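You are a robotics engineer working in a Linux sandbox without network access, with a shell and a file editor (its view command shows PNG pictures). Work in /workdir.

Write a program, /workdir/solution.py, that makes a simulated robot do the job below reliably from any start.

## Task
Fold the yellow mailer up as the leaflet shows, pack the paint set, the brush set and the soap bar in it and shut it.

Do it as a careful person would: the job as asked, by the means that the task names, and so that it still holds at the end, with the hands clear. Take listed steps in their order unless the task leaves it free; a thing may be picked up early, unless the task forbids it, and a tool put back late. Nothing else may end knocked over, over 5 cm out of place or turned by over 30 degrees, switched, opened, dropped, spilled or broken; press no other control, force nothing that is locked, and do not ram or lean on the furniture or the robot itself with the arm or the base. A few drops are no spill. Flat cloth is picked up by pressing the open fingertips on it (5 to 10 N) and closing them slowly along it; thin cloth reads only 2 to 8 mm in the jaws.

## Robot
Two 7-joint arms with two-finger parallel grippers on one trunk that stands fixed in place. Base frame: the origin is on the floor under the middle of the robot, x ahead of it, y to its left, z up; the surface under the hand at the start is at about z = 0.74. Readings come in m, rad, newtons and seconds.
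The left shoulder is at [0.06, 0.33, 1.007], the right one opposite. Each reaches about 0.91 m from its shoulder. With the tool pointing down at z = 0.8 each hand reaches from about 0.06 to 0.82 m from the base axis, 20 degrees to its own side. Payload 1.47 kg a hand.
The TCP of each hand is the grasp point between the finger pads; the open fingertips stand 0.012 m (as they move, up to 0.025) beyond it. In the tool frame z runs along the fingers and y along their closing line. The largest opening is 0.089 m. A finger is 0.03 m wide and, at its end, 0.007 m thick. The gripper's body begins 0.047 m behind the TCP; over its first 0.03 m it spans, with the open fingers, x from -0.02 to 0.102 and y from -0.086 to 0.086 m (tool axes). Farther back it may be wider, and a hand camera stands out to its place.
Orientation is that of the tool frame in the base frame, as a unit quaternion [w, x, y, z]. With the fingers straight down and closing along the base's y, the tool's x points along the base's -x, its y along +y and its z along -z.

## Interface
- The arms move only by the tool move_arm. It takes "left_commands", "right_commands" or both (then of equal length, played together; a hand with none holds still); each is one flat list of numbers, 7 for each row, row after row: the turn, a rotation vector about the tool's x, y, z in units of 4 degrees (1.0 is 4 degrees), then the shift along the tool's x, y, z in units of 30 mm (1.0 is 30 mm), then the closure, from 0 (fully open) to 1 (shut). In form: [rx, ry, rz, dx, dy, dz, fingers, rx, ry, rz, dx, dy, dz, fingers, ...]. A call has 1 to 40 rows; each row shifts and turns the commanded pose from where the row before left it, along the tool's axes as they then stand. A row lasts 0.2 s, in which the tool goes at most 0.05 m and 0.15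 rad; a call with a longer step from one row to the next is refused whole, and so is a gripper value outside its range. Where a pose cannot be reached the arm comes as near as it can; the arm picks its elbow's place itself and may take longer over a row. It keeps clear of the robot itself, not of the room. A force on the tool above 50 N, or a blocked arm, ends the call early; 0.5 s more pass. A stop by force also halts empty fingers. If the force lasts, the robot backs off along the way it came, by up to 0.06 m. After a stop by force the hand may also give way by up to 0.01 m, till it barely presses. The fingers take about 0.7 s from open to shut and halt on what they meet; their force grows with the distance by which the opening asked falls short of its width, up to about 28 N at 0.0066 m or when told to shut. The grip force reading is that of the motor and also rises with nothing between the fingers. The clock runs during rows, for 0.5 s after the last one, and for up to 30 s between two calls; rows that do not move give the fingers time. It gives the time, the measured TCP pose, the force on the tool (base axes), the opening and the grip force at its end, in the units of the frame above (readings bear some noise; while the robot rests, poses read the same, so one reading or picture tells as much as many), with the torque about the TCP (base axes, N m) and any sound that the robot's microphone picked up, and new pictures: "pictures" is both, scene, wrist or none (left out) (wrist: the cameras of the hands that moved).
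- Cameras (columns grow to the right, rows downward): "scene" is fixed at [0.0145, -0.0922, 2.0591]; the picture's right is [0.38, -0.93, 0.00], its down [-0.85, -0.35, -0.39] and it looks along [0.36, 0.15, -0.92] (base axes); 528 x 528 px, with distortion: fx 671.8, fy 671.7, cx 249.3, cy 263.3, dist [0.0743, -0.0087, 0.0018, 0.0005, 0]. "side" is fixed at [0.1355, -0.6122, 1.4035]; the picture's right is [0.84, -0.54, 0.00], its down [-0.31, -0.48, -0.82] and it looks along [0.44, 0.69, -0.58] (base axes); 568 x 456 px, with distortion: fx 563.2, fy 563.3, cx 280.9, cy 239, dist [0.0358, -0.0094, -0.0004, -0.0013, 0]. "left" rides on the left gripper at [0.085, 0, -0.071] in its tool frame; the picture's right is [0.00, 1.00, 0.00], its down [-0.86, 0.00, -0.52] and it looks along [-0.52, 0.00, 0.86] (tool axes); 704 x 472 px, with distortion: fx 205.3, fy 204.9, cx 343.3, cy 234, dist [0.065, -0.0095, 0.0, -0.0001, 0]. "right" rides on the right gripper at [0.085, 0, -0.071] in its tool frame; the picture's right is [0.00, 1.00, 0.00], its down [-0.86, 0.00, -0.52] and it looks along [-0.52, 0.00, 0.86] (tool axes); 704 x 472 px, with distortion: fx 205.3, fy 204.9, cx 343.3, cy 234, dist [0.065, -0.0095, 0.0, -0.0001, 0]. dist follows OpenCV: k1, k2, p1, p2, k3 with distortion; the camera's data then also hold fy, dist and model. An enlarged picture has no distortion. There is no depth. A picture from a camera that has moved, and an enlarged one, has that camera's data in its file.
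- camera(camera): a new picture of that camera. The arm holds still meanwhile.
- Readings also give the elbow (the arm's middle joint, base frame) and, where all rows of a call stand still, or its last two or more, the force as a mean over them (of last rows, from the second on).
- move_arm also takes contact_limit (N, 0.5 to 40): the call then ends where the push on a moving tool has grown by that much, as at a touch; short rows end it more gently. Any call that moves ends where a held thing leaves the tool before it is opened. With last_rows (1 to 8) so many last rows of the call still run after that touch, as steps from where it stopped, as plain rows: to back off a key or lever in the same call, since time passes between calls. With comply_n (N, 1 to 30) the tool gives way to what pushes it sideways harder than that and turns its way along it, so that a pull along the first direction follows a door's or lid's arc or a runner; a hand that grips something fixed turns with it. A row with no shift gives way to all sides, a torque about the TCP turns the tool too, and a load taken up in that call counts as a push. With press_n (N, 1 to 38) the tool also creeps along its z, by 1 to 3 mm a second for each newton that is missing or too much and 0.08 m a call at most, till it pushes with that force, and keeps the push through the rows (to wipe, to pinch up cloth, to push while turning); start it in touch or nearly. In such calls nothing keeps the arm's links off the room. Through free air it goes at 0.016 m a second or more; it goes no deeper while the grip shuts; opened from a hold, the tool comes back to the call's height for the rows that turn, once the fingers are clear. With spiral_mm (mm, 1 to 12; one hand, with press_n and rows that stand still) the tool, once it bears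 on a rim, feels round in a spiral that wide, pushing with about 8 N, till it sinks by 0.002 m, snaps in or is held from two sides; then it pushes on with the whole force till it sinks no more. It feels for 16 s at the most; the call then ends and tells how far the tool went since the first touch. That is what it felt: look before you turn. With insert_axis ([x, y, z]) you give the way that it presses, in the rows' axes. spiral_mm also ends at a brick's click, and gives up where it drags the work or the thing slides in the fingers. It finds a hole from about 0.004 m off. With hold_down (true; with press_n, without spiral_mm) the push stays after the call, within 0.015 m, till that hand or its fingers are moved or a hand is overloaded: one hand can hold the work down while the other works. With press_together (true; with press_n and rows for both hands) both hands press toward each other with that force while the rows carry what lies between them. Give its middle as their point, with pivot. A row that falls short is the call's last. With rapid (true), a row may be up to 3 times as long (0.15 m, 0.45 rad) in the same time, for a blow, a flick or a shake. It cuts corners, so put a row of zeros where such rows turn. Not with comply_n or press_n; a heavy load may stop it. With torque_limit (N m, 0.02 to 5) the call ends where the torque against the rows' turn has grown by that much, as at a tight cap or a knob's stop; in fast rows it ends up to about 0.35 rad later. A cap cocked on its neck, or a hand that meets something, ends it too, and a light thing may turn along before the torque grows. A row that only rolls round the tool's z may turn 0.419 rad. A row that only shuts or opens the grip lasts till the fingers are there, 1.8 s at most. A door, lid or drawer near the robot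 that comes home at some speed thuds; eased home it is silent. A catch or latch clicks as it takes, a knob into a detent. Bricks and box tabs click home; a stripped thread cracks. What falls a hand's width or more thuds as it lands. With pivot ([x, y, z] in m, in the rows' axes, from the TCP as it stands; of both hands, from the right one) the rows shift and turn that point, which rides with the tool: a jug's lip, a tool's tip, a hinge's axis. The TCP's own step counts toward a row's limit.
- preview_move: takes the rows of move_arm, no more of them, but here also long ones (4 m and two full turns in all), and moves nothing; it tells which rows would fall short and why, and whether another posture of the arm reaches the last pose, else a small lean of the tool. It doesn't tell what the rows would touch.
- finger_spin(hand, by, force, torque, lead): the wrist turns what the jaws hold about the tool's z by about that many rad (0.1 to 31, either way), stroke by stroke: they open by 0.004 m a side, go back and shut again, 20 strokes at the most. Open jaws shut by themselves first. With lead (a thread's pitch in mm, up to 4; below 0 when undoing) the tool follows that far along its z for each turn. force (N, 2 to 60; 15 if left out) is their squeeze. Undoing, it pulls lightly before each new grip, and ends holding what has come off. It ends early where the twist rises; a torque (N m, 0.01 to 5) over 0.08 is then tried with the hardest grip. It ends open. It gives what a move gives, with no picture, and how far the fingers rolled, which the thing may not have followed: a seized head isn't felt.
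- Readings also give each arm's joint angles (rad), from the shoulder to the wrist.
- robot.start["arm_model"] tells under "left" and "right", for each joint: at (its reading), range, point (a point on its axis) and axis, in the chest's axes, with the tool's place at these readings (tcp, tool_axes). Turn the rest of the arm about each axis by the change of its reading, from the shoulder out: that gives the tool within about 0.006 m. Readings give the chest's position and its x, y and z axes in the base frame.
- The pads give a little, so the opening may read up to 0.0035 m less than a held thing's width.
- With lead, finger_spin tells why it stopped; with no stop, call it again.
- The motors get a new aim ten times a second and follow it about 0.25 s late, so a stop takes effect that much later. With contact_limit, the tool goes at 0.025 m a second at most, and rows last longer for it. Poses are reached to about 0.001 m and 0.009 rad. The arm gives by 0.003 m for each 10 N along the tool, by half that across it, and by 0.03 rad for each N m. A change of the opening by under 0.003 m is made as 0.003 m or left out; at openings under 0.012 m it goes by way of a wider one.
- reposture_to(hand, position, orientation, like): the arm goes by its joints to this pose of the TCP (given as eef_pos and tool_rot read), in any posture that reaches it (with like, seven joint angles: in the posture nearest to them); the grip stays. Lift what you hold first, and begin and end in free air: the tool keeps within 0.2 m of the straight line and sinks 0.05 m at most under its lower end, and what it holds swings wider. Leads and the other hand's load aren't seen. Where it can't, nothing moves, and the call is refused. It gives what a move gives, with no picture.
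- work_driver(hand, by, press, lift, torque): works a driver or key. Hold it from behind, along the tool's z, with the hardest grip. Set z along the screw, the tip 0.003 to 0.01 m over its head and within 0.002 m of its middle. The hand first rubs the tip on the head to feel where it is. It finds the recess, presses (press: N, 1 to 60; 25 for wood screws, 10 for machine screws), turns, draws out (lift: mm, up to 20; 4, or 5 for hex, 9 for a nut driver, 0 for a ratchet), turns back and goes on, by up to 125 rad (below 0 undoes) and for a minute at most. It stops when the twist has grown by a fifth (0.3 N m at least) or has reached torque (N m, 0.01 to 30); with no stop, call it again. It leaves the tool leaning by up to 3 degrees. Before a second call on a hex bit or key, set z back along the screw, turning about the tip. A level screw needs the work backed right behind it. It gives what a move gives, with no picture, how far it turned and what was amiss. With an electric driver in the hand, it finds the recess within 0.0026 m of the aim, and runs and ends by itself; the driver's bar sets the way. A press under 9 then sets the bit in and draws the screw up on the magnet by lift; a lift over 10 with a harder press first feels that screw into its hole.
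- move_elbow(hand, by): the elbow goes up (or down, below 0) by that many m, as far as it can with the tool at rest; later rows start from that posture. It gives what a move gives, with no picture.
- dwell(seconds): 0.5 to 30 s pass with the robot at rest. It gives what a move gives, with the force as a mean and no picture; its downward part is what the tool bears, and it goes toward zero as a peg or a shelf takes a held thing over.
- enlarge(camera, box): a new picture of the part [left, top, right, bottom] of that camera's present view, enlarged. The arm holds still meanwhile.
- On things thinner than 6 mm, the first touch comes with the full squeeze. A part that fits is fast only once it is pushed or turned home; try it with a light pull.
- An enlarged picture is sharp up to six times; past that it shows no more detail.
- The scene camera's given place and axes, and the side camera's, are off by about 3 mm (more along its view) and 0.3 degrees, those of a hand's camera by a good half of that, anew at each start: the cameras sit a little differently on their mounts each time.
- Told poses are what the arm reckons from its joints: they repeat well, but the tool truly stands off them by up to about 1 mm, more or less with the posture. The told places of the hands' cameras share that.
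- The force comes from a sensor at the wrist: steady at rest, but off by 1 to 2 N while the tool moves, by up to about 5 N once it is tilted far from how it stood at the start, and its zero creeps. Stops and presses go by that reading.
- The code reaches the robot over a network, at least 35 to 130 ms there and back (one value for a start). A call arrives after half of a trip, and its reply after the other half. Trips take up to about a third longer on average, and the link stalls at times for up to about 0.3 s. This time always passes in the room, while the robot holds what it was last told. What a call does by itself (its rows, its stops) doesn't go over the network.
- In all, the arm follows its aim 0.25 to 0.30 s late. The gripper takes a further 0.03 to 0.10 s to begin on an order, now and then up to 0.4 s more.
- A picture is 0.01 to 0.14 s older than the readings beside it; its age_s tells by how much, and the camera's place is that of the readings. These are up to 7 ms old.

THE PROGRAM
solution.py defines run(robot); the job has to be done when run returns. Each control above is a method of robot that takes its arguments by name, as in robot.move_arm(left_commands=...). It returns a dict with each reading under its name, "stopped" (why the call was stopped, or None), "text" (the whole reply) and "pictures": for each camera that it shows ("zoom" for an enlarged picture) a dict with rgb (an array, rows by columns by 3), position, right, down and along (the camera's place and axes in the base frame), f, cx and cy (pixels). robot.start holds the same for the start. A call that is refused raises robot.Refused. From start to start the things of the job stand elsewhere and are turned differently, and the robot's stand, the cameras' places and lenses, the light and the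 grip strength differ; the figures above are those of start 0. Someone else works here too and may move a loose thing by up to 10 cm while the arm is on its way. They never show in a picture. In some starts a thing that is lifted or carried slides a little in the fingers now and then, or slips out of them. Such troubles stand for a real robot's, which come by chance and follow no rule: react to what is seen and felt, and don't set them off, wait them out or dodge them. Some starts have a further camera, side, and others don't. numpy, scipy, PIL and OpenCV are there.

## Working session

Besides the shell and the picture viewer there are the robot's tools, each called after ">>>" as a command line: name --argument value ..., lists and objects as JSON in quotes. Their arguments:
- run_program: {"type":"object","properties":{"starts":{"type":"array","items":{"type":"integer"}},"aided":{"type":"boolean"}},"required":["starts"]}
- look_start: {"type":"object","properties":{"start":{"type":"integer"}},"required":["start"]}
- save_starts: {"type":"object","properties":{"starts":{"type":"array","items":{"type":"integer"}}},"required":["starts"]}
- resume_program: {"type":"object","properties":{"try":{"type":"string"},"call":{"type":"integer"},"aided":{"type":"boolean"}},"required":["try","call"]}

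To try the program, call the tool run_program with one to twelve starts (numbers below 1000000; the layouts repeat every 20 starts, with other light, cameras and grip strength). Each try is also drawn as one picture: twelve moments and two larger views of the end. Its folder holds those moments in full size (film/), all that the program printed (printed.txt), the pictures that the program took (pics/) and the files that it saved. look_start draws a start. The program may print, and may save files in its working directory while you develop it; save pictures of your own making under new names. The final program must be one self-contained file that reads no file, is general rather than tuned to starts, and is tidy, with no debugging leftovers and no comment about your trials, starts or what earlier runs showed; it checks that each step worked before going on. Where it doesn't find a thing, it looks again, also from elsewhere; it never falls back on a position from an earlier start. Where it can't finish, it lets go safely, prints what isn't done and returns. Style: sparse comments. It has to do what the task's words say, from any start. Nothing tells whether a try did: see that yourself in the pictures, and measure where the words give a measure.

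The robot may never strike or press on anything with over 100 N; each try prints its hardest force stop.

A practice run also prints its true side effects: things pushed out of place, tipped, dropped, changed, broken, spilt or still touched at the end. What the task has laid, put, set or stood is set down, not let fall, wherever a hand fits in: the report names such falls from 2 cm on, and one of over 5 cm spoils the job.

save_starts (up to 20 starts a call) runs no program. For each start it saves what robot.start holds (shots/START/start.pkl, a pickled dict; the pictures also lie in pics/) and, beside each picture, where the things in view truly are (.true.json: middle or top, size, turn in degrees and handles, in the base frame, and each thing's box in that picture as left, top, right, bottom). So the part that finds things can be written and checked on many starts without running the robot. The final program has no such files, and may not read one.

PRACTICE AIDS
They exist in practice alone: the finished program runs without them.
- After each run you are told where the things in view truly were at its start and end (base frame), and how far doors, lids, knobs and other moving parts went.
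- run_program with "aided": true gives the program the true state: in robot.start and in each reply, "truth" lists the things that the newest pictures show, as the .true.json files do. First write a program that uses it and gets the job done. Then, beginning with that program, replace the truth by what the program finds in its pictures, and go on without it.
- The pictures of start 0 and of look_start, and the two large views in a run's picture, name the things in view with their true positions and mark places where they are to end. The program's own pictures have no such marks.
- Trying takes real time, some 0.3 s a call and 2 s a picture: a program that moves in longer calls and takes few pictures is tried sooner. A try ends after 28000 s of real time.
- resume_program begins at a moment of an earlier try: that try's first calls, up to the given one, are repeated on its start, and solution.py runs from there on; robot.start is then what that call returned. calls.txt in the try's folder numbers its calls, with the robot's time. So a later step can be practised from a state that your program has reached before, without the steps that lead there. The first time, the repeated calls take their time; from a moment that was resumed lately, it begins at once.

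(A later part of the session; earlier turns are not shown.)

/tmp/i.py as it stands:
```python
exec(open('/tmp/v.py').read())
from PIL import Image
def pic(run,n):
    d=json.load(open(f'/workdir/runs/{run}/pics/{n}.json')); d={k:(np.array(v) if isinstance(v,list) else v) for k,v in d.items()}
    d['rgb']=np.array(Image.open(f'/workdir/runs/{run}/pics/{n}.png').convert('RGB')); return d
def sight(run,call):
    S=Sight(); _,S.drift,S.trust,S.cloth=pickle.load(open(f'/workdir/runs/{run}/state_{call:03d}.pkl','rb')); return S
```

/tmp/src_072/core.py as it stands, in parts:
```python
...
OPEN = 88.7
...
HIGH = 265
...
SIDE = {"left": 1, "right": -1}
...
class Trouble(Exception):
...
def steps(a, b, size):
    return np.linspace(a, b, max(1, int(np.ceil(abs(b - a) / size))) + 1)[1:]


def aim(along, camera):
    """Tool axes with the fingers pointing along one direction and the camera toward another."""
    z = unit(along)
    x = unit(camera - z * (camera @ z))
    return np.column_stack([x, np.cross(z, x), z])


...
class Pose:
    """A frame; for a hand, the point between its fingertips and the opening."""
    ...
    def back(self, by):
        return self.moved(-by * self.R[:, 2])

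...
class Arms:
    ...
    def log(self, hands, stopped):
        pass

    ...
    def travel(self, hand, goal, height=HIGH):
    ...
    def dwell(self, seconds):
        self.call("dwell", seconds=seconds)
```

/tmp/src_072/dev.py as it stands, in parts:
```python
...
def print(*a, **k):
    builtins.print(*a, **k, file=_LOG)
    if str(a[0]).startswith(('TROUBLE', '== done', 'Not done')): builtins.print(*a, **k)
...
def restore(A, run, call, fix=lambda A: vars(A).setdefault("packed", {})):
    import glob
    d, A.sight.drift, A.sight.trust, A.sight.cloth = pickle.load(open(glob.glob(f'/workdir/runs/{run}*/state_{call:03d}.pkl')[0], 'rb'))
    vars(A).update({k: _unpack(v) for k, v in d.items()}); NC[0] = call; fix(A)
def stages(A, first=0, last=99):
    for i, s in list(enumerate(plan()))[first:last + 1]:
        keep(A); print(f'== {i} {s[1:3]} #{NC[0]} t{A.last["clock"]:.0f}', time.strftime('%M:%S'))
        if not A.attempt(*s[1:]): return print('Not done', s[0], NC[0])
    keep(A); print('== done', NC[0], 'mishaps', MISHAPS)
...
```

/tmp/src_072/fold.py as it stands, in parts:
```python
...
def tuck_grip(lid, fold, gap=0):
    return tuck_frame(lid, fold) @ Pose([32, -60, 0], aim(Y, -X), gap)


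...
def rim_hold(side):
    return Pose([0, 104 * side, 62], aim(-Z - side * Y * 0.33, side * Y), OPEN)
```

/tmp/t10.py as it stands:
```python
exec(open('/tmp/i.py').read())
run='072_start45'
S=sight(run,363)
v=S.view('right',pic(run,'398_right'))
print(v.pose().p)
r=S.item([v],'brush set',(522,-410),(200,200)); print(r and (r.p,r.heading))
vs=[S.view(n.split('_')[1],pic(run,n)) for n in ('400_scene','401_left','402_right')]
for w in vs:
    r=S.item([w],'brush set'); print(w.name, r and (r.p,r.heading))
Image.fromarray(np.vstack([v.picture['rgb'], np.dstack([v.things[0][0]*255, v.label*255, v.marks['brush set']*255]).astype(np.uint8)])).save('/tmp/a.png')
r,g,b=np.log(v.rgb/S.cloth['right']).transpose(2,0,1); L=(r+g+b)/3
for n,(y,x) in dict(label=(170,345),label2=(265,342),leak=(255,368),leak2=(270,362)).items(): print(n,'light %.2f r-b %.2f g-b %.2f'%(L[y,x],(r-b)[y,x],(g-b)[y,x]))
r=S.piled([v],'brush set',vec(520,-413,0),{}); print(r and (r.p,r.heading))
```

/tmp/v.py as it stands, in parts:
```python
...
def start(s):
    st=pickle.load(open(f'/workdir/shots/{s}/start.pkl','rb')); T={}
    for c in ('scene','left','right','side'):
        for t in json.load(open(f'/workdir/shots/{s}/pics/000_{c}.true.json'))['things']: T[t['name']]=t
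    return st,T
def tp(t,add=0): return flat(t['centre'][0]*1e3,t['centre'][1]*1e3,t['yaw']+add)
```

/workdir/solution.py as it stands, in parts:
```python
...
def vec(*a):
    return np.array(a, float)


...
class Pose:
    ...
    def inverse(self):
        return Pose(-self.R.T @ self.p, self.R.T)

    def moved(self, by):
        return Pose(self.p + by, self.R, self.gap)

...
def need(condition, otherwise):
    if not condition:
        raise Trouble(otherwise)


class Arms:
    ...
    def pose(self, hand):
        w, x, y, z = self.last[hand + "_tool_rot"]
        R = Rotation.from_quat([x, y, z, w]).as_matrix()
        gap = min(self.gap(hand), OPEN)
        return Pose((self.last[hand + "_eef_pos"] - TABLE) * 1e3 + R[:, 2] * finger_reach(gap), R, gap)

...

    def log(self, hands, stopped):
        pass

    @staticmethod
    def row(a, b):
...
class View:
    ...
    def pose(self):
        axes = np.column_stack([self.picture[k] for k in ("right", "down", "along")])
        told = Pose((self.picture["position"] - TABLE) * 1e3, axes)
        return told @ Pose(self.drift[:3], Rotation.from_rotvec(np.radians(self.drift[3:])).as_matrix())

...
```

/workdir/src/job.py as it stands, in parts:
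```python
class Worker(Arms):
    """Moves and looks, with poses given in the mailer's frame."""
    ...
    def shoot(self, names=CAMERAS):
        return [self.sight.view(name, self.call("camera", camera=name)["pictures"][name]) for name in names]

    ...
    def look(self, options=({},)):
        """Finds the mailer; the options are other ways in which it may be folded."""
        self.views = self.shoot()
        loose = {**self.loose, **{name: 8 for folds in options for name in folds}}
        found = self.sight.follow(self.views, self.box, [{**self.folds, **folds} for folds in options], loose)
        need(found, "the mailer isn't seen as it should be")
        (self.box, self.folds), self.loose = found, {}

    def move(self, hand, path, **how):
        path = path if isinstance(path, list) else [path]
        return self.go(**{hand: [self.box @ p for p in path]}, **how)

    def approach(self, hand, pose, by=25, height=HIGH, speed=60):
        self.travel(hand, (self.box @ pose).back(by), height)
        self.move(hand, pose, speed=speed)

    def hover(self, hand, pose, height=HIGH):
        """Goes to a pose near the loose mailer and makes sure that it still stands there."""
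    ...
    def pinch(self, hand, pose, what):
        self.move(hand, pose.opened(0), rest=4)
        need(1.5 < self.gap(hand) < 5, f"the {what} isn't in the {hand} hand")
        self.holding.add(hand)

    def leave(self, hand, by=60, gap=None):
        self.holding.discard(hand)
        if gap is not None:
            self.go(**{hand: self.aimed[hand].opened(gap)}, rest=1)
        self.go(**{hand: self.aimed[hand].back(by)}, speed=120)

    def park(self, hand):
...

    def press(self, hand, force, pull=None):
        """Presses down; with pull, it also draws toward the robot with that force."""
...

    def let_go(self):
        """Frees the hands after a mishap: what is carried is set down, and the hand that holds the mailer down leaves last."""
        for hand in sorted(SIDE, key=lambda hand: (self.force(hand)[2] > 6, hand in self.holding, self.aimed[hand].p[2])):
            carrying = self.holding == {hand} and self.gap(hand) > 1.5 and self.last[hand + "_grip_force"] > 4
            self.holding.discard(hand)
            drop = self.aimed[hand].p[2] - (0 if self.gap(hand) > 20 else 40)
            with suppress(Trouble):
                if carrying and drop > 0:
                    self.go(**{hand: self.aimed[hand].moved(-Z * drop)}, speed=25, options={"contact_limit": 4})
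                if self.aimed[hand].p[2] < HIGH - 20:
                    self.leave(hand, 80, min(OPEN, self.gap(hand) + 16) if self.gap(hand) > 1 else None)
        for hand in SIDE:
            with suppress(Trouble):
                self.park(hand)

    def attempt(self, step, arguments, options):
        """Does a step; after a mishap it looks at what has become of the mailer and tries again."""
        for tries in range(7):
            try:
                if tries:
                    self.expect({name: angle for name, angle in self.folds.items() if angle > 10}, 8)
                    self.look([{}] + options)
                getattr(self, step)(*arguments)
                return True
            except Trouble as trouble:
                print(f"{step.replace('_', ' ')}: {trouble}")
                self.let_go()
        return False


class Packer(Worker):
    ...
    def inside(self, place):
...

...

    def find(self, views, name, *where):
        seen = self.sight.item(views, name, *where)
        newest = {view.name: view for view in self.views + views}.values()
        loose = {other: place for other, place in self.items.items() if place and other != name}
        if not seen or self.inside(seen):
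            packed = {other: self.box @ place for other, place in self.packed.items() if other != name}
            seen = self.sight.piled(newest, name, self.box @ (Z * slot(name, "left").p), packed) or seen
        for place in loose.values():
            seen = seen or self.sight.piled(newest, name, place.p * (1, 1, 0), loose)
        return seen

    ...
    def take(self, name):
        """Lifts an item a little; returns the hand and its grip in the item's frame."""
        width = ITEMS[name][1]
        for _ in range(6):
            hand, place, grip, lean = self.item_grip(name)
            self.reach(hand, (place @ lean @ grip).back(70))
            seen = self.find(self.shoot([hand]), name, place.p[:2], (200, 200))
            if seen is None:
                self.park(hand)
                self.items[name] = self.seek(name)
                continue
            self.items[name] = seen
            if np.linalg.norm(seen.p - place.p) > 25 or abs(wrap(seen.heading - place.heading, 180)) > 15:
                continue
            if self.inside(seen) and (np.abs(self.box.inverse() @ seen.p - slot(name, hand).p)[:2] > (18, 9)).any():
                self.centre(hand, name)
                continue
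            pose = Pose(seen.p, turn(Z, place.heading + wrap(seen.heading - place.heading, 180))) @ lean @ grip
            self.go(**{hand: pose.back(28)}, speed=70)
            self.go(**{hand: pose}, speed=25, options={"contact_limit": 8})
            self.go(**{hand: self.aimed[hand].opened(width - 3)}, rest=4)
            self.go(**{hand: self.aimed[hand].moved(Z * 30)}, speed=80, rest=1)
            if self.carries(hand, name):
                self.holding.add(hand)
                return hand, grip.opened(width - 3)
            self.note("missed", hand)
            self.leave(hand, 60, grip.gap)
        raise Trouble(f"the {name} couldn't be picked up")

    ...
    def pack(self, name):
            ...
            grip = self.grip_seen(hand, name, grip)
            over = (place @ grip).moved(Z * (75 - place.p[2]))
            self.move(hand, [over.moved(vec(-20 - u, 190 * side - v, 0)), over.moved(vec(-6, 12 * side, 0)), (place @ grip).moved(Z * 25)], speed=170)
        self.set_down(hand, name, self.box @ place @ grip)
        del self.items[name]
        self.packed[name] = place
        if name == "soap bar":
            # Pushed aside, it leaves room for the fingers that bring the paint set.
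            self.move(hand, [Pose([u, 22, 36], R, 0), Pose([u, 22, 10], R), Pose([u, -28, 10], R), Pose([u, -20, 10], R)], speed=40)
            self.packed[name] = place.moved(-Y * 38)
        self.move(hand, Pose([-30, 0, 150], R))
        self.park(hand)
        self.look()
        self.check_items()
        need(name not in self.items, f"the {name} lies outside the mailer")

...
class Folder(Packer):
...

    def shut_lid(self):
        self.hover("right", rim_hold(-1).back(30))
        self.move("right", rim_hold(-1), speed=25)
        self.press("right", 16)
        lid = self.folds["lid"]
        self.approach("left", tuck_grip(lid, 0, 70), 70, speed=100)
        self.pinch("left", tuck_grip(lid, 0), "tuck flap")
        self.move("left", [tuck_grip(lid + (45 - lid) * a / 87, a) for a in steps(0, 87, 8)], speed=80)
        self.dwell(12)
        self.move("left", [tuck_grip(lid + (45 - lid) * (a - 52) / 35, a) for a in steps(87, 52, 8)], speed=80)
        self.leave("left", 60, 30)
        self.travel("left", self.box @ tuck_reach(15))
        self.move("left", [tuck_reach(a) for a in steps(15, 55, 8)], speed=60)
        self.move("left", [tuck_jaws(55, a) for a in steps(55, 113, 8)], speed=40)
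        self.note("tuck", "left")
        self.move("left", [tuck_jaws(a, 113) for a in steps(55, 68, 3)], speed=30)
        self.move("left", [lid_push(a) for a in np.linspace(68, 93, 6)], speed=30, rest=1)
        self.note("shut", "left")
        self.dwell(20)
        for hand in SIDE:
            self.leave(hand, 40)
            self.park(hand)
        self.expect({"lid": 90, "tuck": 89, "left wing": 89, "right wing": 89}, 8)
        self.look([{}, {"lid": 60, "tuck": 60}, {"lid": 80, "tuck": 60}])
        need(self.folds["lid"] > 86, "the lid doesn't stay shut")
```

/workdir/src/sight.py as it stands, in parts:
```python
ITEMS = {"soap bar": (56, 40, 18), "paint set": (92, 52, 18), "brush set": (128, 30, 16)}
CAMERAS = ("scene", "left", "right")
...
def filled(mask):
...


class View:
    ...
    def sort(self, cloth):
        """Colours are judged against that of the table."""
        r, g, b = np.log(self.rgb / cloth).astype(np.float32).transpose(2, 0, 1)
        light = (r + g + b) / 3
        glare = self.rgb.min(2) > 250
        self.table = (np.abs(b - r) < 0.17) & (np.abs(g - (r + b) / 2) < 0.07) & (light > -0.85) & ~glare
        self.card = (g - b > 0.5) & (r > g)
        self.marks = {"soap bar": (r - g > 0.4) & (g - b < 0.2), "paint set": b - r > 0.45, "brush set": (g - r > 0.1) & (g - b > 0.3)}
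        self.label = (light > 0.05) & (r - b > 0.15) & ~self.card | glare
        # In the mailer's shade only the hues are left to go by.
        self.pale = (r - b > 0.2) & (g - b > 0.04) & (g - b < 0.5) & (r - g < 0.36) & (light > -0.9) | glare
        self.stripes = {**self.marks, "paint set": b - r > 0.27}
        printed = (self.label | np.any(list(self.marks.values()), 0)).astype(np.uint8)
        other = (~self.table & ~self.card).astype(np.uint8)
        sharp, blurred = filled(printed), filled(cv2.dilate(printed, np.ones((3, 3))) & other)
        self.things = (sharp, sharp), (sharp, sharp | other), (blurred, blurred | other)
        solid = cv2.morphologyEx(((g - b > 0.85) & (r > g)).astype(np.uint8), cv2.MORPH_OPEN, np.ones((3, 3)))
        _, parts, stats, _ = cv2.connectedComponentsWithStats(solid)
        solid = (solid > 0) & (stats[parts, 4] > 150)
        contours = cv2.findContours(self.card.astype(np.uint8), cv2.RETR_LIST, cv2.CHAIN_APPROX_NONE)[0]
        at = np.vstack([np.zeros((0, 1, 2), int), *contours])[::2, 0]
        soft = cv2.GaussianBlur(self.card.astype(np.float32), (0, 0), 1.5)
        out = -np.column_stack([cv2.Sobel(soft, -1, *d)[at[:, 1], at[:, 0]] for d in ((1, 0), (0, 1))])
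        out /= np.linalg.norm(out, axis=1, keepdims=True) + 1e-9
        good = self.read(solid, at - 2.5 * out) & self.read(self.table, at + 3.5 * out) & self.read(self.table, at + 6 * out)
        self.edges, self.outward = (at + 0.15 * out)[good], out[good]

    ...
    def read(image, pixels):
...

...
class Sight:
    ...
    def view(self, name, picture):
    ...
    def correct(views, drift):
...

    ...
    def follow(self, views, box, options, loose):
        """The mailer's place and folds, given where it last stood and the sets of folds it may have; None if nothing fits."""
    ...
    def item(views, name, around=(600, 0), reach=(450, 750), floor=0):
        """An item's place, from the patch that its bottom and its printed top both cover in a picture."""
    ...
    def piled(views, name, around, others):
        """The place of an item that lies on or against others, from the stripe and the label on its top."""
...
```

```bash
cd /workdir; python3 - <<'E'
import re
def sub(f,a,b):
    s=open(f).read(); assert s.count(a)==1,(f,a,s.count(a)); open(f,'w').write(s.replace(a,b))
sub('src/sight.py','''        printed = (self.label | np.any(list(self.marks.values()), 0)).astype(np.uint8)
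''','''        marked = np.any(list(self.marks.values()), 0) | glare
        printed = (self.label | marked).astype(np.uint8)
''')
sub('src/sight.py','''        self.things = (sharp, sharp), (sharp, sharp | other), (blurred, blurred | other)
''','''        strict = filled(printed & (marked | (r - b > 0.24)))
        self.things = (sharp, sharp), (sharp, sharp | other), (blurred, blurred | other), (strict, strict)
''')
sub('src/job.py','''    def find(self, views, name, *where):
        seen = self.sight.item(views, name, *where)
        newest = {view.name: view for view in self.views + views}.values()
        loose = {other: place for other, place in self.items.items() if place and other != name}
        if not seen or self.inside(seen):
''','''    def find(self, views, name, near=None):
        """An item's place: on the table, in the mailer, or on another item."""
        seen = self.sight.item(views, name, near.p[:2], (200, 200)) if near else self.sight.item(views, name)
        newest = {view.name: view for view in self.views + views}.values()
        loose = {other: place for other, place in self.items.items() if place and other != name}
        if not seen and near and not self.inside(near):
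            seen = self.sight.piled(views, name, near.p * (1, 1, 0), loose)
        if not seen or self.inside(seen):
''')
sub('src/job.py','''self.find(self.shoot([hand]), name, place.p[:2], (200, 200))''','''self.find(self.shoot([hand]), name, place)''')
sub('src/job.py','''    def move(self, hand, path, **how):
''','''    def look_around(self, options=({},)):
        """Finds the mailer with the hands parked or, failing that, from above it."""
        with suppress(Trouble):
            return self.look(options)
        for hand, side in SIDE.items():
            self.travel(hand, Pose([480, 190 * side, HIGH + 30], aim(-Z, side * Y), OPEN))
        self.look(options)
        for hand in SIDE:
            self.park(hand)

    def move(self, hand, path, **how):
''')
sub('src/job.py','''                    self.look([{}] + options)
''','''                    self.look_around([{}] + options)
''')
sub('src/job.py','''            self.park(hand)
        self.look()
        self.sight.correct(first, self.sight.drift)
''','''            self.park(hand)
        self.look_around()
        self.sight.correct(first, self.sight.drift)
''')
sub('src/job.py','''    def shut_lid(self):
        self.hover("right", rim_hold(-1).back(30))
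        self.move("right", rim_hold(-1), speed=25)
        self.press("right", 16)
        lid = self.folds["lid"]
        self.approach("left", tuck_grip(lid, 0, 70), 70, speed=100)
        self.pinch("left", tuck_grip(lid, 0), "tuck flap")
        self.move("left", [tuck_grip(lid + (45 - lid) * a / 87, a) for a in steps(0, 87, 8)], speed=80)
        self.dwell(12)
        self.move("left", [tuck_grip(lid + (45 - lid) * (a - 52) / 35, a) for a in steps(87, 52, 8)], speed=80)
        self.leave("left", 60, 30)
''','''    def crease_tuck(self):
        lid, fold = self.folds["lid"], self.folds["tuck"]
        self.approach("left", tuck_grip(lid, fold, 70), 70, speed=100)
        self.pinch("left", tuck_grip(lid, fold), "tuck flap")
        self.move("left", [tuck_grip(np.interp(a, [fold, 87], [lid, 45]), a) for a in steps(fold, 87, 8)], speed=80)
        self.dwell(12)
        self.move("left", [tuck_grip(np.interp(a, [52, 87], [lid, 45]), a) for a in steps(87, 52, 8)], speed=80)
        self.leave("left", 60, 30)

    def shut_lid(self):
        self.hover("right", rim_hold(-1).back(30))
        self.move("right", rim_hold(-1), speed=25)
        self.press("right", 16)
        if self.folds["tuck"] < 40:
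            self.crease_tuck()
''')
E
for r in runs/072_*; do python3 - "$r" <<'E'
import sys
L=[l for l in open(sys.argv[1]+'/log.txt') if 'look #' in l]
print(sys.argv[1][-7:], L[-2].strip()[10:150], '\n       ', L[-1].strip()[10:150])
E
done
cat > /tmp/t11.py <<'E'
exec(open('/tmp/i.py').read())
worst={}
for s in range(20):
    st,T=start(s); S=Sight(); vs=[S.view(n,st['pictures'][n]) for n in CAMERAS]; o=[]
    S.follow(vs,None,[dict.fromkeys(S.mailer.panels,0)],{})
    for name in ITEMS:
        for keep in (3,4):
            full=[v.things for v in vs]
            for v in vs: v.things=v.things[:keep]
            r=S.item(vs,name)
            for v,f in zip(vs,full): v.things=f
            o.append('%5s'%('-' if r is None else '%.1f'%np.linalg.norm(r.p-tp(T[name]).p)) if name in T else '    ?')
        o.append('|')
    print(s,*o)
E
python3 /tmp/t10.py | head -3; python3 /tmp/t11.py
```

```text
start40 0.94 [525.1  -0.4   0.4] err [1.1 0.6 0.4]  lw:84 lid:30 ri:86/90 rw:84 rt:93/90 
        0.94 [527.9   5.8   0.4] err [ 1.9  0.8 -0.6]  li:86/90 lt:95/90 ri:86/90 rt:94/90
start43 0.88 [528.3  -3.8  -0.8] err [ 1.3 -0.8 -0.8]  lw:85 lid:31/34 rw:85 ro:90/94 
        0.91 [531.3  -1.   -0.3] err [ 2.3  1.  -0.3]  li:87/90 ro:90/94
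start44 0.88 [524.4  -3.    0.3] err [0.4 0.  0.3]  lw:86 lid:32 rw:86 ro:90/96 
        0.95 [526.5  -2.5   0.1] err [ 0.5 -0.5  0.1]  li:86/90 lt:93 ro:90/96
start45 0.91 [522.7  -0.3   0.7] err [-1.3  0.7  0.7]  lw:86 lid:32 ri:87/90 rw:86 rt:93 
        0.95 [525.2  -0.    0.3] err [ 0.2 -0.   0.3]  li:86/90 lt:93 ri:87/90 rt:93
start46 0.94 [525.4  -4.8   0.5] err [ 0.4 -0.8 -0.5]  lw:86/90 lid:36 ri:87/90 rw:86 rt:93 
        0.94 [527.4  -3.3   0.8] err [ 0.4  0.7 -0.2]  li:86/90 lt:93/90 ri:87/90 rt:93
start47 0.96 [521.1  -1.5   1.2] err [ 0.1 -0.5  0.2]  lw:85 lid:31 ri:87 rw:85 
        0.96 [526.2   3.1  -0. ] err [ 0.2  0.1 -0. ]  li:86/90 lt:95/90 ri:87
start50 0.91 [525.9   0.9   0.9] err [ 0.9 -0.1 -0.1]  lw:85 lid:31 rw:85 
        0.90 [528.9   1.8   1.2] err [ 1.9 -0.2  0.2]  li:86/90 lt:95/90
start51 0.87 [529.6  -3.5   1.6] err [ 1.6 -0.5 -0.4]  lw:85 lid:31 ri:87/90 rw:85 ro:90/95 rt:93 
        0.94 [531.4  -2.1   1.9] err [ 2.4 -0.1 -0.1]  li:86/90 lt:95/90 ri:87/90 ro:90/95 rt:94/90
start53 0.94 [523.8  -5.2   1.8] err [-0.2 -0.2 -0.2]  lw:86 lid:33 ri:86/90 rw:86 ro:90/94 rt:93 
        0.93 [526.3  -5.6   1.4] err [ 1.3 -1.6 -0.6]  li:86/90 lt:93 ri:86/90 ro:90/94 rt:93
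start54 0.95 [526.   -0.1   0.6] err [ 1.   0.9 -0.4]  lw:85 lid:31 ri:86/90 rw:85 rt:93/90 
        0.96 [527.8   0.5   0.6] err [ 1.8  0.5 -0.4]  li:86/90 lt:93/90 ri:86/90 rt:94/90
start55 0.93 [525.5   0.3   0. ] err [ 0.5 -0.7  0. ]  lw:86 lid:33 rw:86 
        0.91 [528.4   0.9  -0.6] err [ 1.4 -1.1 -0.6]  li:86/90 lo:90/93 lt:93
start58 0.96 [526.4  -0.5   1. ] err [ 0.4 -0.5  0. ]  lw:86 lid:32 ri:87 rw:86 
        0.83 [529.6  -0.2   0.6] err [ 1.6 -0.2  0.6]  li:86/90 lt:93 ri:87
[ 604.3 -414.1  170.9]
(array([ 520.8, -410.5,    0. ]), np.float64(180.0))
scene (array([ 521.2, -411.8,    0. ]), np.float64(180.0))
0   1.8   3.9 |   1.8   1.8 |   2.6   2.3 |
1   3.6   3.6 |   5.0   4.1 |   2.2   2.1 |
2   2.6   1.4 |   2.4   2.4 |   4.0   4.0 |
3   5.2   4.7 |   3.7   3.7 |   4.4   3.7 |
4   3.5   2.5 |   2.1   2.1 |   4.2   4.5 |
5   3.7   2.9 |   0.6   0.4 |   4.5   4.0 |
6   4.6   3.4 |   5.3   4.4 |   1.3   1.2 |
7   1.8   2.8 |   2.7   2.7 |   3.6   3.2 |
8   0.4   0.4 |   1.9   1.9 |   4.4   4.4 |
9   4.9   4.3 |   3.3   2.7 |   3.0   2.1 |
10   1.6   1.6 |   3.0   3.0 |   3.4   3.4 |
11   4.0   3.6 |   5.7   5.7 |   1.6   1.6 |
12   1.4   1.3 |   1.9   1.9 |   6.4   5.5 |
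13   3.0   3.2 |   2.2   2.2 |   4.7   4.7 |
14   3.0   3.0 |   1.3   1.3 |   1.2   1.0 |
15   4.1   3.4 |   3.7   3.7 |   5.0   4.7 |
16   0.8   0.8 |   0.6   0.6 |   1.7   1.7 |
17   1.5   1.5 |   2.0   2.0 |   3.6   3.6 |
18   2.2   2.1 |   2.5   2.5 |   2.5   2.5 |
19   5.2   6.1 |   6.5   6.5 |   3.1   2.2 |
```

```bash
cd /workdir; python3 - <<'E'
def sub(f,a,b):
    s=open(f).read(); assert s.count(a)==1,(f,a,s.count(a)); open(f,'w').write(s.replace(a,b))
sub('src/job.py','''        need(self.folds["lid"] > 86, "the lid doesn't stay shut")''','''        need(self.folds["lid"] > 86 and self.folds["tuck"] > 75, "the lid doesn't stay shut")''')
E
cat > mkfinal <<'E'
#!/usr/bin/env python3
import re, py_compile, sys
parts = [open(f'/workdir/src/{n}.py').read() for n in ('core', 'fold', 'sight', 'job', 'main')]
s = ''.join(parts)
s = s.replace('    def log(self, hands, stopped):\n        pass\n\n', '')
s = ''.join(l for l in s.splitlines(True) if not re.match(r'\s*(self\.note\(|self\.log\(|self\.share = )', l))
out = sys.argv[1] if len(sys.argv) > 1 else '/workdir/solution.py'
open(out, 'w').write(s)
compile(s, out, 'exec')
assert not re.search(r'\bnote\b|\bTR\b|truth|open\(', s)
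names = re.findall(r'^\s*def (\w+)|^(\w+) = |^class (\w+)', s, re.M)
for n in (''.join(t) for t in names):
    if not n.startswith('__') and len(re.findall(r'\b' + n + r'\b', s)) < 2: print('unused', n)
print(len(s.splitlines()), 'lines')
E
chmod +x mkfinal; ./mkfinal /tmp/final.py; python3 -m pyflakes /tmp/final.py 2>&1 | head
cat > /tmp/t12.py <<'E'
exec(open('/tmp/i.py').read())
import glob,sys
for run in ('072_start40','072_start44','072_start47','072_start51','072_start55','072_start58'):
    st=sorted(glob.glob(f'/workdir/runs/{run}/state_*.pkl')); S=sight(run,int(st[len(st)//2][-7:-4]))
    fs=sorted(glob.glob(f'/workdir/runs/{run}/pics/*.png')); nums={f.split('/')[-1][:-4] for f in fs}; o=[]
    for n in sorted(nums):
        k,c=n.split('_'); k=int(k)
        if not(c in SIDE and f'{k-1:03d}_scene' not in nums and f'{k-2:03d}_scene' not in nums and k>0): continue
        v=S.view(c,pic(run,n)); full=v.things; c0=(v.pose()@vec(0,35,160))[:2]
        for name in ITEMS:
            v.things=full[:3]; a=S.item([v],name,c0,(110,110)); v.things=full; b=S.item([v],name,c0,(110,110))
            if a or b: o.append(name[:2]+':'+('%s/%s'%(bool(a),bool(b)) if not(a and b) else '%.1f,%.1f'%tuple((a.inverse()@b.p)[:2])))
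    print(run,*o)
E
python3 /tmp/t12.py
```

```text
1405 lines
python3.13: No module named pyflakes
072_start40 so:-0.6,0.1 pa:0.0,0.0 br:0.0,0.0 br:0.7,-0.0 br:0.4,0.1 so:-0.8,0.0 pa:0.0,0.0 pa:0.0,0.0 br:-1.5,0.7
072_start44 pa:0.0,0.0 br:0.0,0.0 so:0.0,0.0 pa:0.0,0.0 br:0.0,0.0
072_start47 so:0.6,-1.3 br:0.0,0.0 so:0.0,0.8 pa:0.0,0.0 br:0.0,0.0
072_start51 so:-0.2,-0.5 pa:0.0,0.0 so:0.0,0.0 pa:0.0,0.0 br:-1.4,-0.0
072_start55 pa:0.0,0.0 br:0.7,-0.1 so:0.4,-0.0 pa:0.0,0.0 br:-0.8,0.8
072_start58 br:-0.7,-0.3 so:-0.4,-0.2 pa:0.0,0.0 br:0.0,0.0
```

```bash
cd /workdir; grep "== 1[01]" runs/072_start44/log.txt; ls runs/072_start44 | grep state | tail -3; tail -3 runs/072_start44/calls.txt
```

```text
== 10 ('fold_wings', ()) #361 t664 54:44
== 11 ('shut_lid', ()) #381 t729 56:24
state_361.pkl
state_381.pkl
state_411.pkl
409 815.0 s camera
410 815.2 s camera
411 815.3 s camera
```

```bash
cd /workdir; ./mk <<'E'
def trial(A):
    restore(A, '072_start44', 381)
    crease, look, fail = Folder.crease_tuck, Worker.look, [0]
    def c(s):
        crease(s); fail[0] = 1; Folder.crease_tuck = crease; raise Trouble('test')
    def l(s, *a):
        if fail[0]: fail[0] = 0; raise Trouble('test look')
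        return look(s, *a)
    Folder.crease_tuck, Worker.look = c, l
    stages(A, 11)
E
```

```text
(no output)
```

>>> resume_program --try "072_start44" --call 381 --aided true

```text
start 44: the program ran to its end; ended at 840 s after 54 calls; force stops 0; side effects: none; picture: runs/073_start44/film.png
truly, at the start (base frame, m): yellow mailer middle [0.56, 0.035, 0.741], turned -83.0 degrees; paint set middle [0.449, 0.276, 0.749], turned -112.0 degrees; yellow mailer inside top [0.564, 0.035, 0.743], turned -83.0 degrees; brush set middle [0.511, -0.328, 0.748], turned 131.0 degrees; soap bar middle [0.559, 0.423, 0.749], turned 40.0 degrees; yellow mailer right front ear middle [0.482, -0.092, 0.741], turned to -0.0 degrees (shut 90.0, open 0.0); yellow mailer front wall middle [0.467, 0.024, 0.741], turned to 0.0 degrees (shut 90.0, open 0.0); yellow mailer right outer wall middle [0.574, -0.089, 0.741], turned to 0.0 degrees (shut 90.0, open 0.0); yellow mailer right wall top middle [0.578, -0.124, 0.741], turned to 0.0 degrees (shut 90.0, open 0.0); yellow mailer right inner wall middle [0.582, -0.158, 0.741], turned to 0.0 degrees (shut 90.0, open 0.0); yellow mailer left front ear middle [0.455, 0.141, 0.741], turned to -0.0 degrees (shut 90.0, open 0.0); yellow mailer right back ear middle [0.664, -0.071, 0.741], turned to 0.0 degrees (shut 90.0, open 0.0); yellow mailer left inner wall middle [0.537, 0.228, 0.741], turned to 0.0 degrees (shut 90.0, open 0.0); yellow mailer left wall top middle [0.541, 0.194, 0.741], turned to 0.0 degrees (shut 90.0, open 0.0); yellow mailer back wall middle [0.652, 0.046, 0.741], turned to -0.0 degrees (shut 90.0, open 0.0); yellow mailer left outer wall middle [0.545, 0.159, 0.741], turned to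 0.0 degrees (shut 90.0, open 0.0)
truly, at the end (base frame, m): yellow mailer middle [0.526, 0.0, 0.741], turned -89.0 degrees; paint set middle [0.527, 0.018, 0.752], turned 1.0 degrees; yellow mailer inside top [0.53, 0.0, 0.743], turned -89.0 degrees; brush set middle [0.514, -0.005, 0.769], turned 90.0 degrees; soap bar middle [0.519, -0.055, 0.752], turned 180.0 degrees; yellow mailer left wall top middle [0.524, 0.09, 0.804], turned to 92.9 degrees (shut 90.0, open 0.0); yellow mailer right wall top middle [0.527, -0.09, 0.804], turned to 93.9 degrees (shut 90.0, open 0.0); yellow mailer left front ear middle [0.49, 0.09, 0.772], turned to 89.5 degrees (shut 90.0, open 0.0); yellow mailer right front ear middle [0.493, -0.09, 0.772], turned to 89.5 degrees (shut 90.0, open 0.0); yellow mailer left outer wall middle [0.524, 0.094, 0.773], turned to 89.6 degrees (shut 90.0, open 0.0); yellow mailer right outer wall middle [0.527, -0.093, 0.773], turned to 89.6 degrees (shut 90.0, open 0.0); yellow mailer left lid wing middle [0.525, 0.083, 0.779], turned to 89.0 degrees (shut 90.0, open 0.0); yellow mailer left inner wall middle [0.524, 0.087, 0.773], turned to 86.5 degrees (shut 90.0, open 0.0); yellow mailer right lid wing middle [0.527, -0.082, 0.779], turned to 89.0 degrees (shut 90.0, open 0.0); yellow mailer right inner wall middle [0.527, -0.086, 0.773], turned to 85.5 degrees (shut 90.0, open 0.0); yellow mailer left back ear middle [0.558, 0.091, 0.771], turned to 89.6 degrees (shut 90.0, open 0.0)
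truly, parts that move: yellow mailer right front ear turns from 90 (shut) to 0 (open) degrees: -0 at the start, -0.1 to 149.8 on the way, 89.5 at the end; yellow mailer front wall turns from 90 (shut) to 0 (open) degrees: 0 at the start, 0 to 134 on the way, 89.3 at the end; yellow mailer right outer wall turns from 90 (shut) to 0 (open) degrees: 0 at the start, 0 to 92.8 on the way, 89.6 at the end; yellow mailer right wall top turns from 90 (shut) to 0 (open) degrees: 0 at the start, 0 to 98.6 on the way, 93.9 at the end; yellow mailer right inner wall turns from 90 (shut) to 0 (open) degrees: 0 at the start, 0 to 109.1 on the way, 85.5 at the end; yellow mailer left front ear turns from 90 (shut) to 0 (open) degrees: -0 at the start, -0.2 to 148.2 on the way, 89.5 at the end; yellow mailer right back ear turns from 90 (shut) to 0 (open) degrees: 0 at the start, -1.3 to 151.6 on the way, 89.6 at the end; yellow mailer left inner wall turns from 90 (shut) to 0 (open) degrees: 0 at the start, 0 to 109.2 on the way, 86.5 at the end
== done 435 mishaps ['#397 test']
```

```bash
cd /workdir; cat runs/073_start44/log.txt | cut -c1-220
```

```text
== 11 ('shut_lid', ()) #381 t723 35:17
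  look #385 0.88 [525.4  -1.    0.6] err [ 0.4  0.  -0.4]  lw:85/89 lid:31/35 ri:86/90 rw:85 ro:90/96 rt:93
shut lid: test
  MISHAP #397 l [486.  118.9 165.1] g29.9 F[ 1.   0.4 -0.1] [ 0.3  0.5 -0.5  2.2  1.6  1.8 -1.1] r [ 527.8 -104.6   62.1] g89.1 F[-1.9 -1.5 13.4] [ 0.4  0.3 -0.   2.1  0.5  0.6  1.5]
   truly lw:86 lt:93 lid:35 ri:86 rw:86 rt:94 soap bar [518. -56.  12.] paint set [526.  18.  12.] brush set [513.  -6.  29.]
  look #411 0.96 [525.9  -0.1   1. ] err [ 0.9 -0.1  0. ]  lw:86 lt:93 lid:34 ri:86/90 rw:86 ro:90/93 rt:94/90 tuck:51
  look #417 0.87 [525.7   0.5   1.3] err [0.7 0.5 0.3]  lw:86 lid:34 ri:86/90 rw:86 ro:90/94 rt:94/90 tuck:51
   tuck #425 l [-29.4  48.  107.1] g42.9 F[-3.  -0.4  3.6]
   shut #427 l [-57.2  47.6  58.1] g66.0 F[-0.3  0.3  3.1]
  look #435 0.95 [526.7   0.4   1. ] err [0.7 0.4 0. ]  li:86/90 lt:93 ri:86/90 ro:90/94 rt:94/90
== done 435 mishaps ['#397 test']
```

View /workdir/runs/073_start44/film.png

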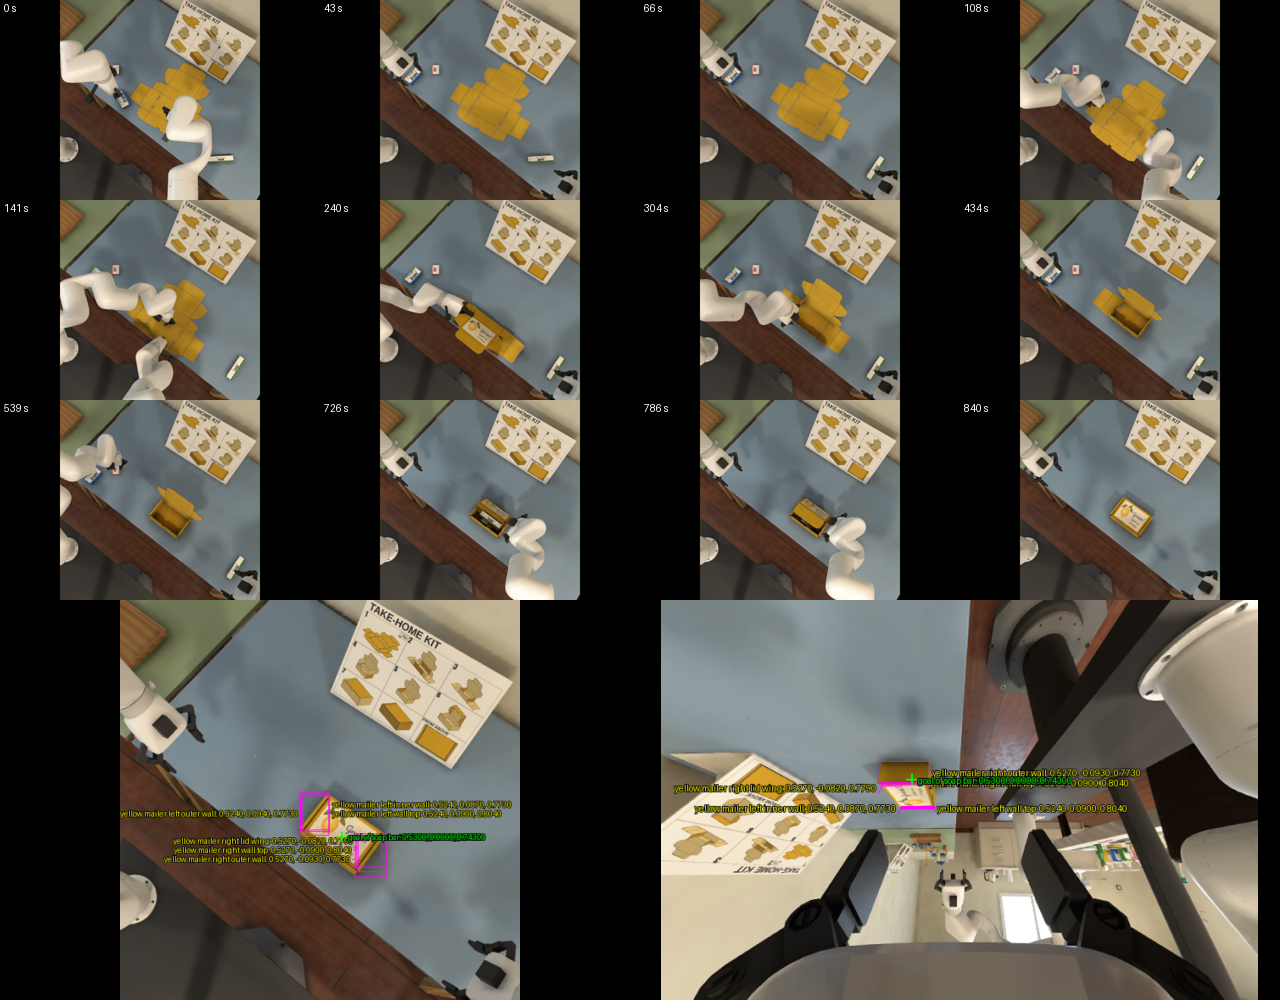

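```bash
cd /workdir; python3 - <<'E'
def sub(f,a,b):
    s=open(f).read(); assert s.count(a)==1,(f,a,s.count(a)); open(f,'w').write(s.replace(a,b))
sub('src/job.py','Pose([u, -28, 10], R), Pose([u, -20, 10], R)]','Pose([u, -22, 10], R), Pose([u, -14, 10], R)]')
sub('src/job.py','place.moved(-Y * 38)','place.moved(-Y * 30)')
E
./mkfinal; rm -rf /tmp/src_074; cp -r src /tmp/src_074; cp solution.py /tmp/final_074.py; grep -n '#' solution.py; grep -n "print" solution.py; df -h /workdir | tail -1
```

```text
1405 lines
9:# Lengths are in mm and angles in degrees; the origin lies on the table top, under the base frame's z axis.
220:            # Resting fingers that come off the card also count as a lost hold.
547:        # In the mailer's shade only the hues are left to go by.
711:        # The paint set's label bears a little pink, too.
1108:            # Pushed aside, it leaves room for the fingers that bring the paint set.
1309:        # Where the tabs don't catch, the mailer is set free to centre itself in the jaws.
551:        printed = (self.label | marked).astype(np.uint8)
553:        sharp, blurred = filled(printed), filled(cv2.dilate(printed, np.ones((3, 3))) & other)
554:        strict = filled(printed & (marked | (r - b > 0.24)))
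708:        """An item's place, from the patch that its bottom and its printed top both cover in a picture."""
858:                print(f"{step.replace('_', ' ')}: {trouble}")
934:    def footprint(self, name, margin):
1036:        others = [self.footprint(other, 0) for other in self.items if other != name]
1052:        taken = np.any([area] + [self.footprint(other, 25) for other in self.items if other != name], 0)
1053:        free = (self.bare | self.footprint(name, 15)) & ~taken
1066:        return [name for name in self.items if (area & self.footprint(name, 5)).any()]
1088:            print(f"The {name} is left as it has fallen into the mailer.")
1405:    print("Not done: " + "; ".join(step[0] for step in todo) if todo else "The mailer is packed and shut.")
/dev/vda        252G  9.7G   72G  12% /
```

>>> run_program --starts '[41,42,48,49,52,56,57,59,63,66,70,74]'

```text
start 41: the program ran to its end; ended at 1359 s after 612 calls; force stops 0; side effects: none; picture: runs/074_start41/film.png
truly, at the start (base frame, m): yellow mailer middle [0.512, -0.016, 0.741], turned -117.0 degrees; paint set middle [0.595, 0.306, 0.749], turned 62.0 degrees; yellow mailer inside top [0.515, -0.018, 0.743], turned -117.0 degrees; brush set middle [0.532, -0.291, 0.748], turned -118.0 degrees; soap bar middle [0.406, 0.406, 0.749], turned 18.0 degrees; yellow mailer right outer wall middle [0.455, -0.127, 0.741], turned to 0.0 degrees (shut 90.0, open 0.0); yellow mailer right wall top middle [0.44, -0.159, 0.741], turned to 0.0 degrees (shut 90.0, open 0.0); yellow mailer right inner wall middle [0.424, -0.189, 0.741], turned to 0.0 degrees (shut 90.0, open 0.0); yellow mailer right front ear middle [0.377, -0.08, 0.741], turned to -0.0 degrees (shut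 90.0, open 0.0); yellow mailer right back ear middle [0.541, -0.162, 0.741], turned to 0.0 degrees (shut 90.0, open 0.0); yellow mailer front wall middle [0.429, 0.026, 0.741], turned to 0.0 degrees (shut 90.0, open 0.0); yellow mailer back wall middle [0.595, -0.058, 0.741], turned to -0.0 degrees (shut 90.0, open 0.0); yellow mailer left front ear middle [0.482, 0.13, 0.741], turned to -0.0 degrees (shut 90.0, open 0.0); yellow mailer left inner wall middle [0.599, 0.158, 0.741], turned to 0.0 degrees (shut 90.0, open 0.0); yellow mailer right lid wing middle [0.63, -0.193, 0.741], turned to 0.0 degrees (shut 90.0, open 0.0); yellow mailer left wall top middle [0.583, 0.127, 0.741], turned to 0.0 degrees (shut 90.0, open 0.0)
truly, at the end (base frame, m): yellow mailer middle [0.541, 0.0, 0.741], turned -90.0 degrees; paint set middle [0.542, 0.018, 0.752], turned -179.0 degrees; yellow mailer inside top [0.545, 0.0, 0.743], turned -90.0 degrees; brush set middle [0.528, -0.003, 0.769], turned 90.0 degrees; soap bar middle [0.531, -0.051, 0.752], turned 179.0 degrees; yellow mailer left wall top middle [0.541, 0.09, 0.804], turned to 93.6 degrees (shut 90.0, open 0.0); yellow mailer right wall top middle [0.541, -0.09, 0.804], turned to 93.9 degrees (shut 90.0, open 0.0); yellow mailer left front ear middle [0.507, 0.09, 0.771], turned to 89.6 degrees (shut 90.0, open 0.0); yellow mailer right front ear middle [0.508, -0.09, 0.771], turned to 89.6 degrees (shut 90.0, open 0.0); yellow mailer left lid wing middle [0.536, 0.083, 0.793], turned to 88.7 degrees (shut 90.0, open 0.0); yellow mailer right lid wing middle [0.537, -0.082, 0.793], turned to 88.6 degrees (shut 90.0, open 0.0); yellow mailer left outer wall middle [0.541, 0.094, 0.773], turned to 89.6 degrees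 (shut 90.0, open 0.0); yellow mailer right outer wall middle [0.541, -0.093, 0.773], turned to 89.6 degrees (shut 90.0, open 0.0); yellow mailer left inner wall middle [0.541, 0.087, 0.773], turned to 85.7 degrees (shut 90.0, open 0.0); yellow mailer right inner wall middle [0.541, -0.086, 0.773], turned to 85.6 degrees (shut 90.0, open 0.0); yellow mailer left back ear middle [0.574, 0.091, 0.771], turned to 89.6 degrees (shut 90.0, open 0.0)
truly, parts that move: yellow mailer right outer wall turns from 90 (shut) to 0 (open) degrees: 0 at the start, 0 to 93 on the way, 89.6 at the end; yellow mailer right wall top turns from 90 (shut) to 0 (open) degrees: 0 at the start, -0.1 to 98 on the way, 93.9 at the end; yellow mailer right inner wall turns from 90 (shut) to 0 (open) degrees: 0 at the start, 0 to 110.6 on the way, 85.6 at the end; yellow mailer right front ear turns from 90 (shut) to 0 (open) degrees: -0 at the start, -0.3 to 148.1 on the way, 89.6 at the end; yellow mailer right back ear turns from 90 (shut) to 0 (open) degrees: 0 at the start, -1.3 to 150.8 on the way, 89.6 at the end; yellow mailer front wall turns from 90 (shut) to 0 (open) degrees: 0 at the start, 0 to 134.3 on the way, 90.7 at the end; yellow mailer back wall turns from 90 (shut) to 0 (open) degrees: -0 at the start, -0.7 to 136.2 on the way, 91.2 at the end; yellow mailer left front ear turns from 90 (shut) to 0 (open) degrees: -0 at the start, -0.2 to 150.4 on the way, 89.6 at the end
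pack: stopped in row 7 (left hand): the held thing left the tool; the commanded pose is now the measured one
shut lid: the lid doesn't stay shut
shut lid: the lid doesn't stay shut
shut lid: the lid doesn't stay shut
shut lid: the lid doesn't stay shut
shut lid: the lid doesn't stay shut
shut lid: the lid doesn't stay shut
shut lid: the lid doesn't stay shut
Not done: tuck the lid in

start 42: the program ran to its end; ended at 819 s after 369 calls; force stops 0; side effects: none; picture: runs/074_start42/film.png
truly, at the start (base frame, m): yellow mailer middle [0.526, 0.121, 0.741], turned -83.0 degrees; paint set middle [0.699, 0.333, 0.749], turned 50.0 degrees; yellow mailer inside top [0.53, 0.122, 0.743], turned -83.0 degrees; brush set middle [0.651, -0.304, 0.748], turned 147.0 degrees; soap bar middle [0.726, 0.465, 0.749], turned -40.0 degrees; yellow mailer right front ear middle [0.448, -0.006, 0.741], turned to -0.0 degrees (shut 90.0, open 0.0); yellow mailer right wall top middle [0.544, -0.038, 0.741], turned to 0.0 degrees (shut 90.0, open 0.0); yellow mailer right inner wall middle [0.548, -0.072, 0.741], turned to 0.0 degrees (shut 90.0, open 0.0); yellow mailer right outer wall middle [0.54, -0.003, 0.741], turned to 0.0 degrees (shut 90.0, open 0.0); yellow mailer front wall middle [0.434, 0.111, 0.741], turned to 0.0 degrees (shut 90.0, open 0.0); yellow mailer right back ear middle [0.631, 0.015, 0.741], turned to 0.0 degrees (shut 90.0, open 0.0); yellow mailer back wall middle [0.619, 0.132, 0.741], turned to -0.0 degrees (shut 90.0, open 0.0); yellow mailer left inner wall middle [0.504, 0.314, 0.741], turned to 0.0 degrees (shut 90.0, open 0.0); yellow mailer left wall top middle [0.508, 0.28, 0.741], turned to 0.0 degrees (shut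 90.0, open 0.0); yellow mailer left front ear middle [0.422, 0.227, 0.741], turned to -0.0 degrees (shut 90.0, open 0.0); yellow mailer right lid wing middle [0.722, 0.038, 0.741], turned to 0.0 degrees (shut 90.0, open 0.0)
truly, at the end (base frame, m): yellow mailer middle [0.529, 0.001, 0.741], turned -90.0 degrees; paint set middle [0.53, 0.02, 0.752], turned -179.0 degrees; yellow mailer inside top [0.533, 0.001, 0.743], turned -90.0 degrees; soap bar middle [0.522, -0.048, 0.752], turned 179.0 degrees; yellow mailer left wall top middle [0.529, 0.091, 0.804], turned to 92.9 degrees (shut 90.0, open 0.0); yellow mailer right wall top middle [0.53, -0.089, 0.804], turned to 92.9 degrees (shut 90.0, open 0.0); yellow mailer left front ear middle [0.494, 0.091, 0.772], turned to 89.5 degrees (shut 90.0, open 0.0); yellow mailer right front ear middle [0.495, -0.089, 0.772], turned to 89.5 degrees (shut 90.0, open 0.0); yellow mailer left outer wall middle [0.529, 0.095, 0.773], turned to 89.6 degrees (shut 90.0, open 0.0); yellow mailer right outer wall middle [0.53, -0.092, 0.773], turned to 89.6 degrees (shut 90.0, open 0.0); yellow mailer left lid wing middle [0.529, 0.084, 0.779], turned to 89.0 degrees (shut 90.0, open 0.0); yellow mailer left inner wall middle [0.529, 0.088, 0.773], turned to 86.5 degrees (shut 90.0, open 0.0); yellow mailer right lid wing middle [0.53, -0.081, 0.779], turned to 89.0 degrees (shut 90.0, open 0.0); yellow mailer right inner wall middle [0.53, -0.085, 0.773], turned to 86.4 degrees (shut 90.0, open 0.0); yellow mailer left back ear middle [0.562, 0.091, 0.771], turned to 89.6 degrees (shut 90.0, open 0.0); yellow mailer right back ear middle [0.563, -0.089, 0.771], turned to 89.6 degrees (shut 90.0, open 0.0)
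truly, parts that move: yellow mailer right front ear turns from 90 (shut) to 0 (open) degrees: -0 at the start, -0.4 to 147.9 on the way, 89.5 at the end; yellow mailer right wall top turns from 90 (shut) to 0 (open) degrees: 0 at the start, 0 to 98.5 on the way, 92.9 at the end; yellow mailer right inner wall turns from 90 (shut) to 0 (open) degrees: 0 at the start, 0 to 109.4 on the way, 86.4 at the end; yellow mailer right outer wall turns from 90 (shut) to 0 (open) degrees: 0 at the start, 0 to 92.9 on the way, 89.6 at the end; yellow mailer front wall turns from 90 (shut) to 0 (open) degrees: 0 at the start, 0 to 134.4 on the way, 89.2 at the end; yellow mailer right back ear turns from 90 (shut) to 0 (open) degrees: 0 at the start, -1.3 to 150.4 on the way, 89.6 at the end; yellow mailer back wall turns from 90 (shut) to 0 (open) degrees: -0 at the start, -0 to 136.1 on the way, 91.1 at the end; yellow mailer left inner wall turns from 90 (shut) to 0 (open) degrees: 0 at the start, 0 to 109.3 on the way, 86.5 at the end
The mailer is packed and shut.

start 48: the program ran to its end; ended at 847 s after 391 calls; force stops 0; side effects: none; picture: runs/074_start48/film.png
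truly, at the start (base frame, m): yellow mailer middle [0.551, 0.031, 0.741], turned -104.0 degrees; paint set middle [0.732, 0.356, 0.749], turned -86.0 degrees; yellow mailer inside top [0.555, 0.03, 0.743], turned -104.0 degrees; brush set middle [0.573, -0.369, 0.748], turned -91.0 degrees; soap bar middle [0.529, 0.318, 0.749], turned 82.0 degrees; yellow mailer right front ear middle [0.433, -0.06, 0.741], turned to -0.0 degrees (shut 90.0, open 0.0); yellow mailer right wall top middle [0.511, -0.124, 0.741], turned to 0.0 degrees (shut 90.0, open 0.0); yellow mailer right outer wall middle [0.52, -0.09, 0.741], turned to 0.0 degrees (shut 90.0, open 0.0); yellow mailer right inner wall middle [0.503, -0.157, 0.741], turned to 0.0 degrees (shut 90.0, open 0.0); yellow mailer left front ear middle [0.491, 0.168, 0.741], turned to -0.0 degrees (shut 90.0, open 0.0); yellow mailer left inner wall middle [0.598, 0.219, 0.741], turned to 0.0 degrees (shut 90.0, open 0.0); yellow mailer left wall top middle [0.59, 0.186, 0.741], turned to 0.0 degrees (shut 90.0, open 0.0); yellow mailer front wall middle [0.461, 0.054, 0.741], turned to 0.0 degrees (shut 90.0, open 0.0); yellow mailer right back ear middle [0.611, -0.105, 0.741], turned to 0.0 degrees (shut 90.0, open 0.0); yellow mailer left outer wall middle [0.581, 0.152, 0.741], turned to 0.0 degrees (shut 90.0, open 0.0); yellow mailer back wall middle [0.641, 0.008, 0.741], turned to -0.0 degrees (shut 90.0, open 0.0)
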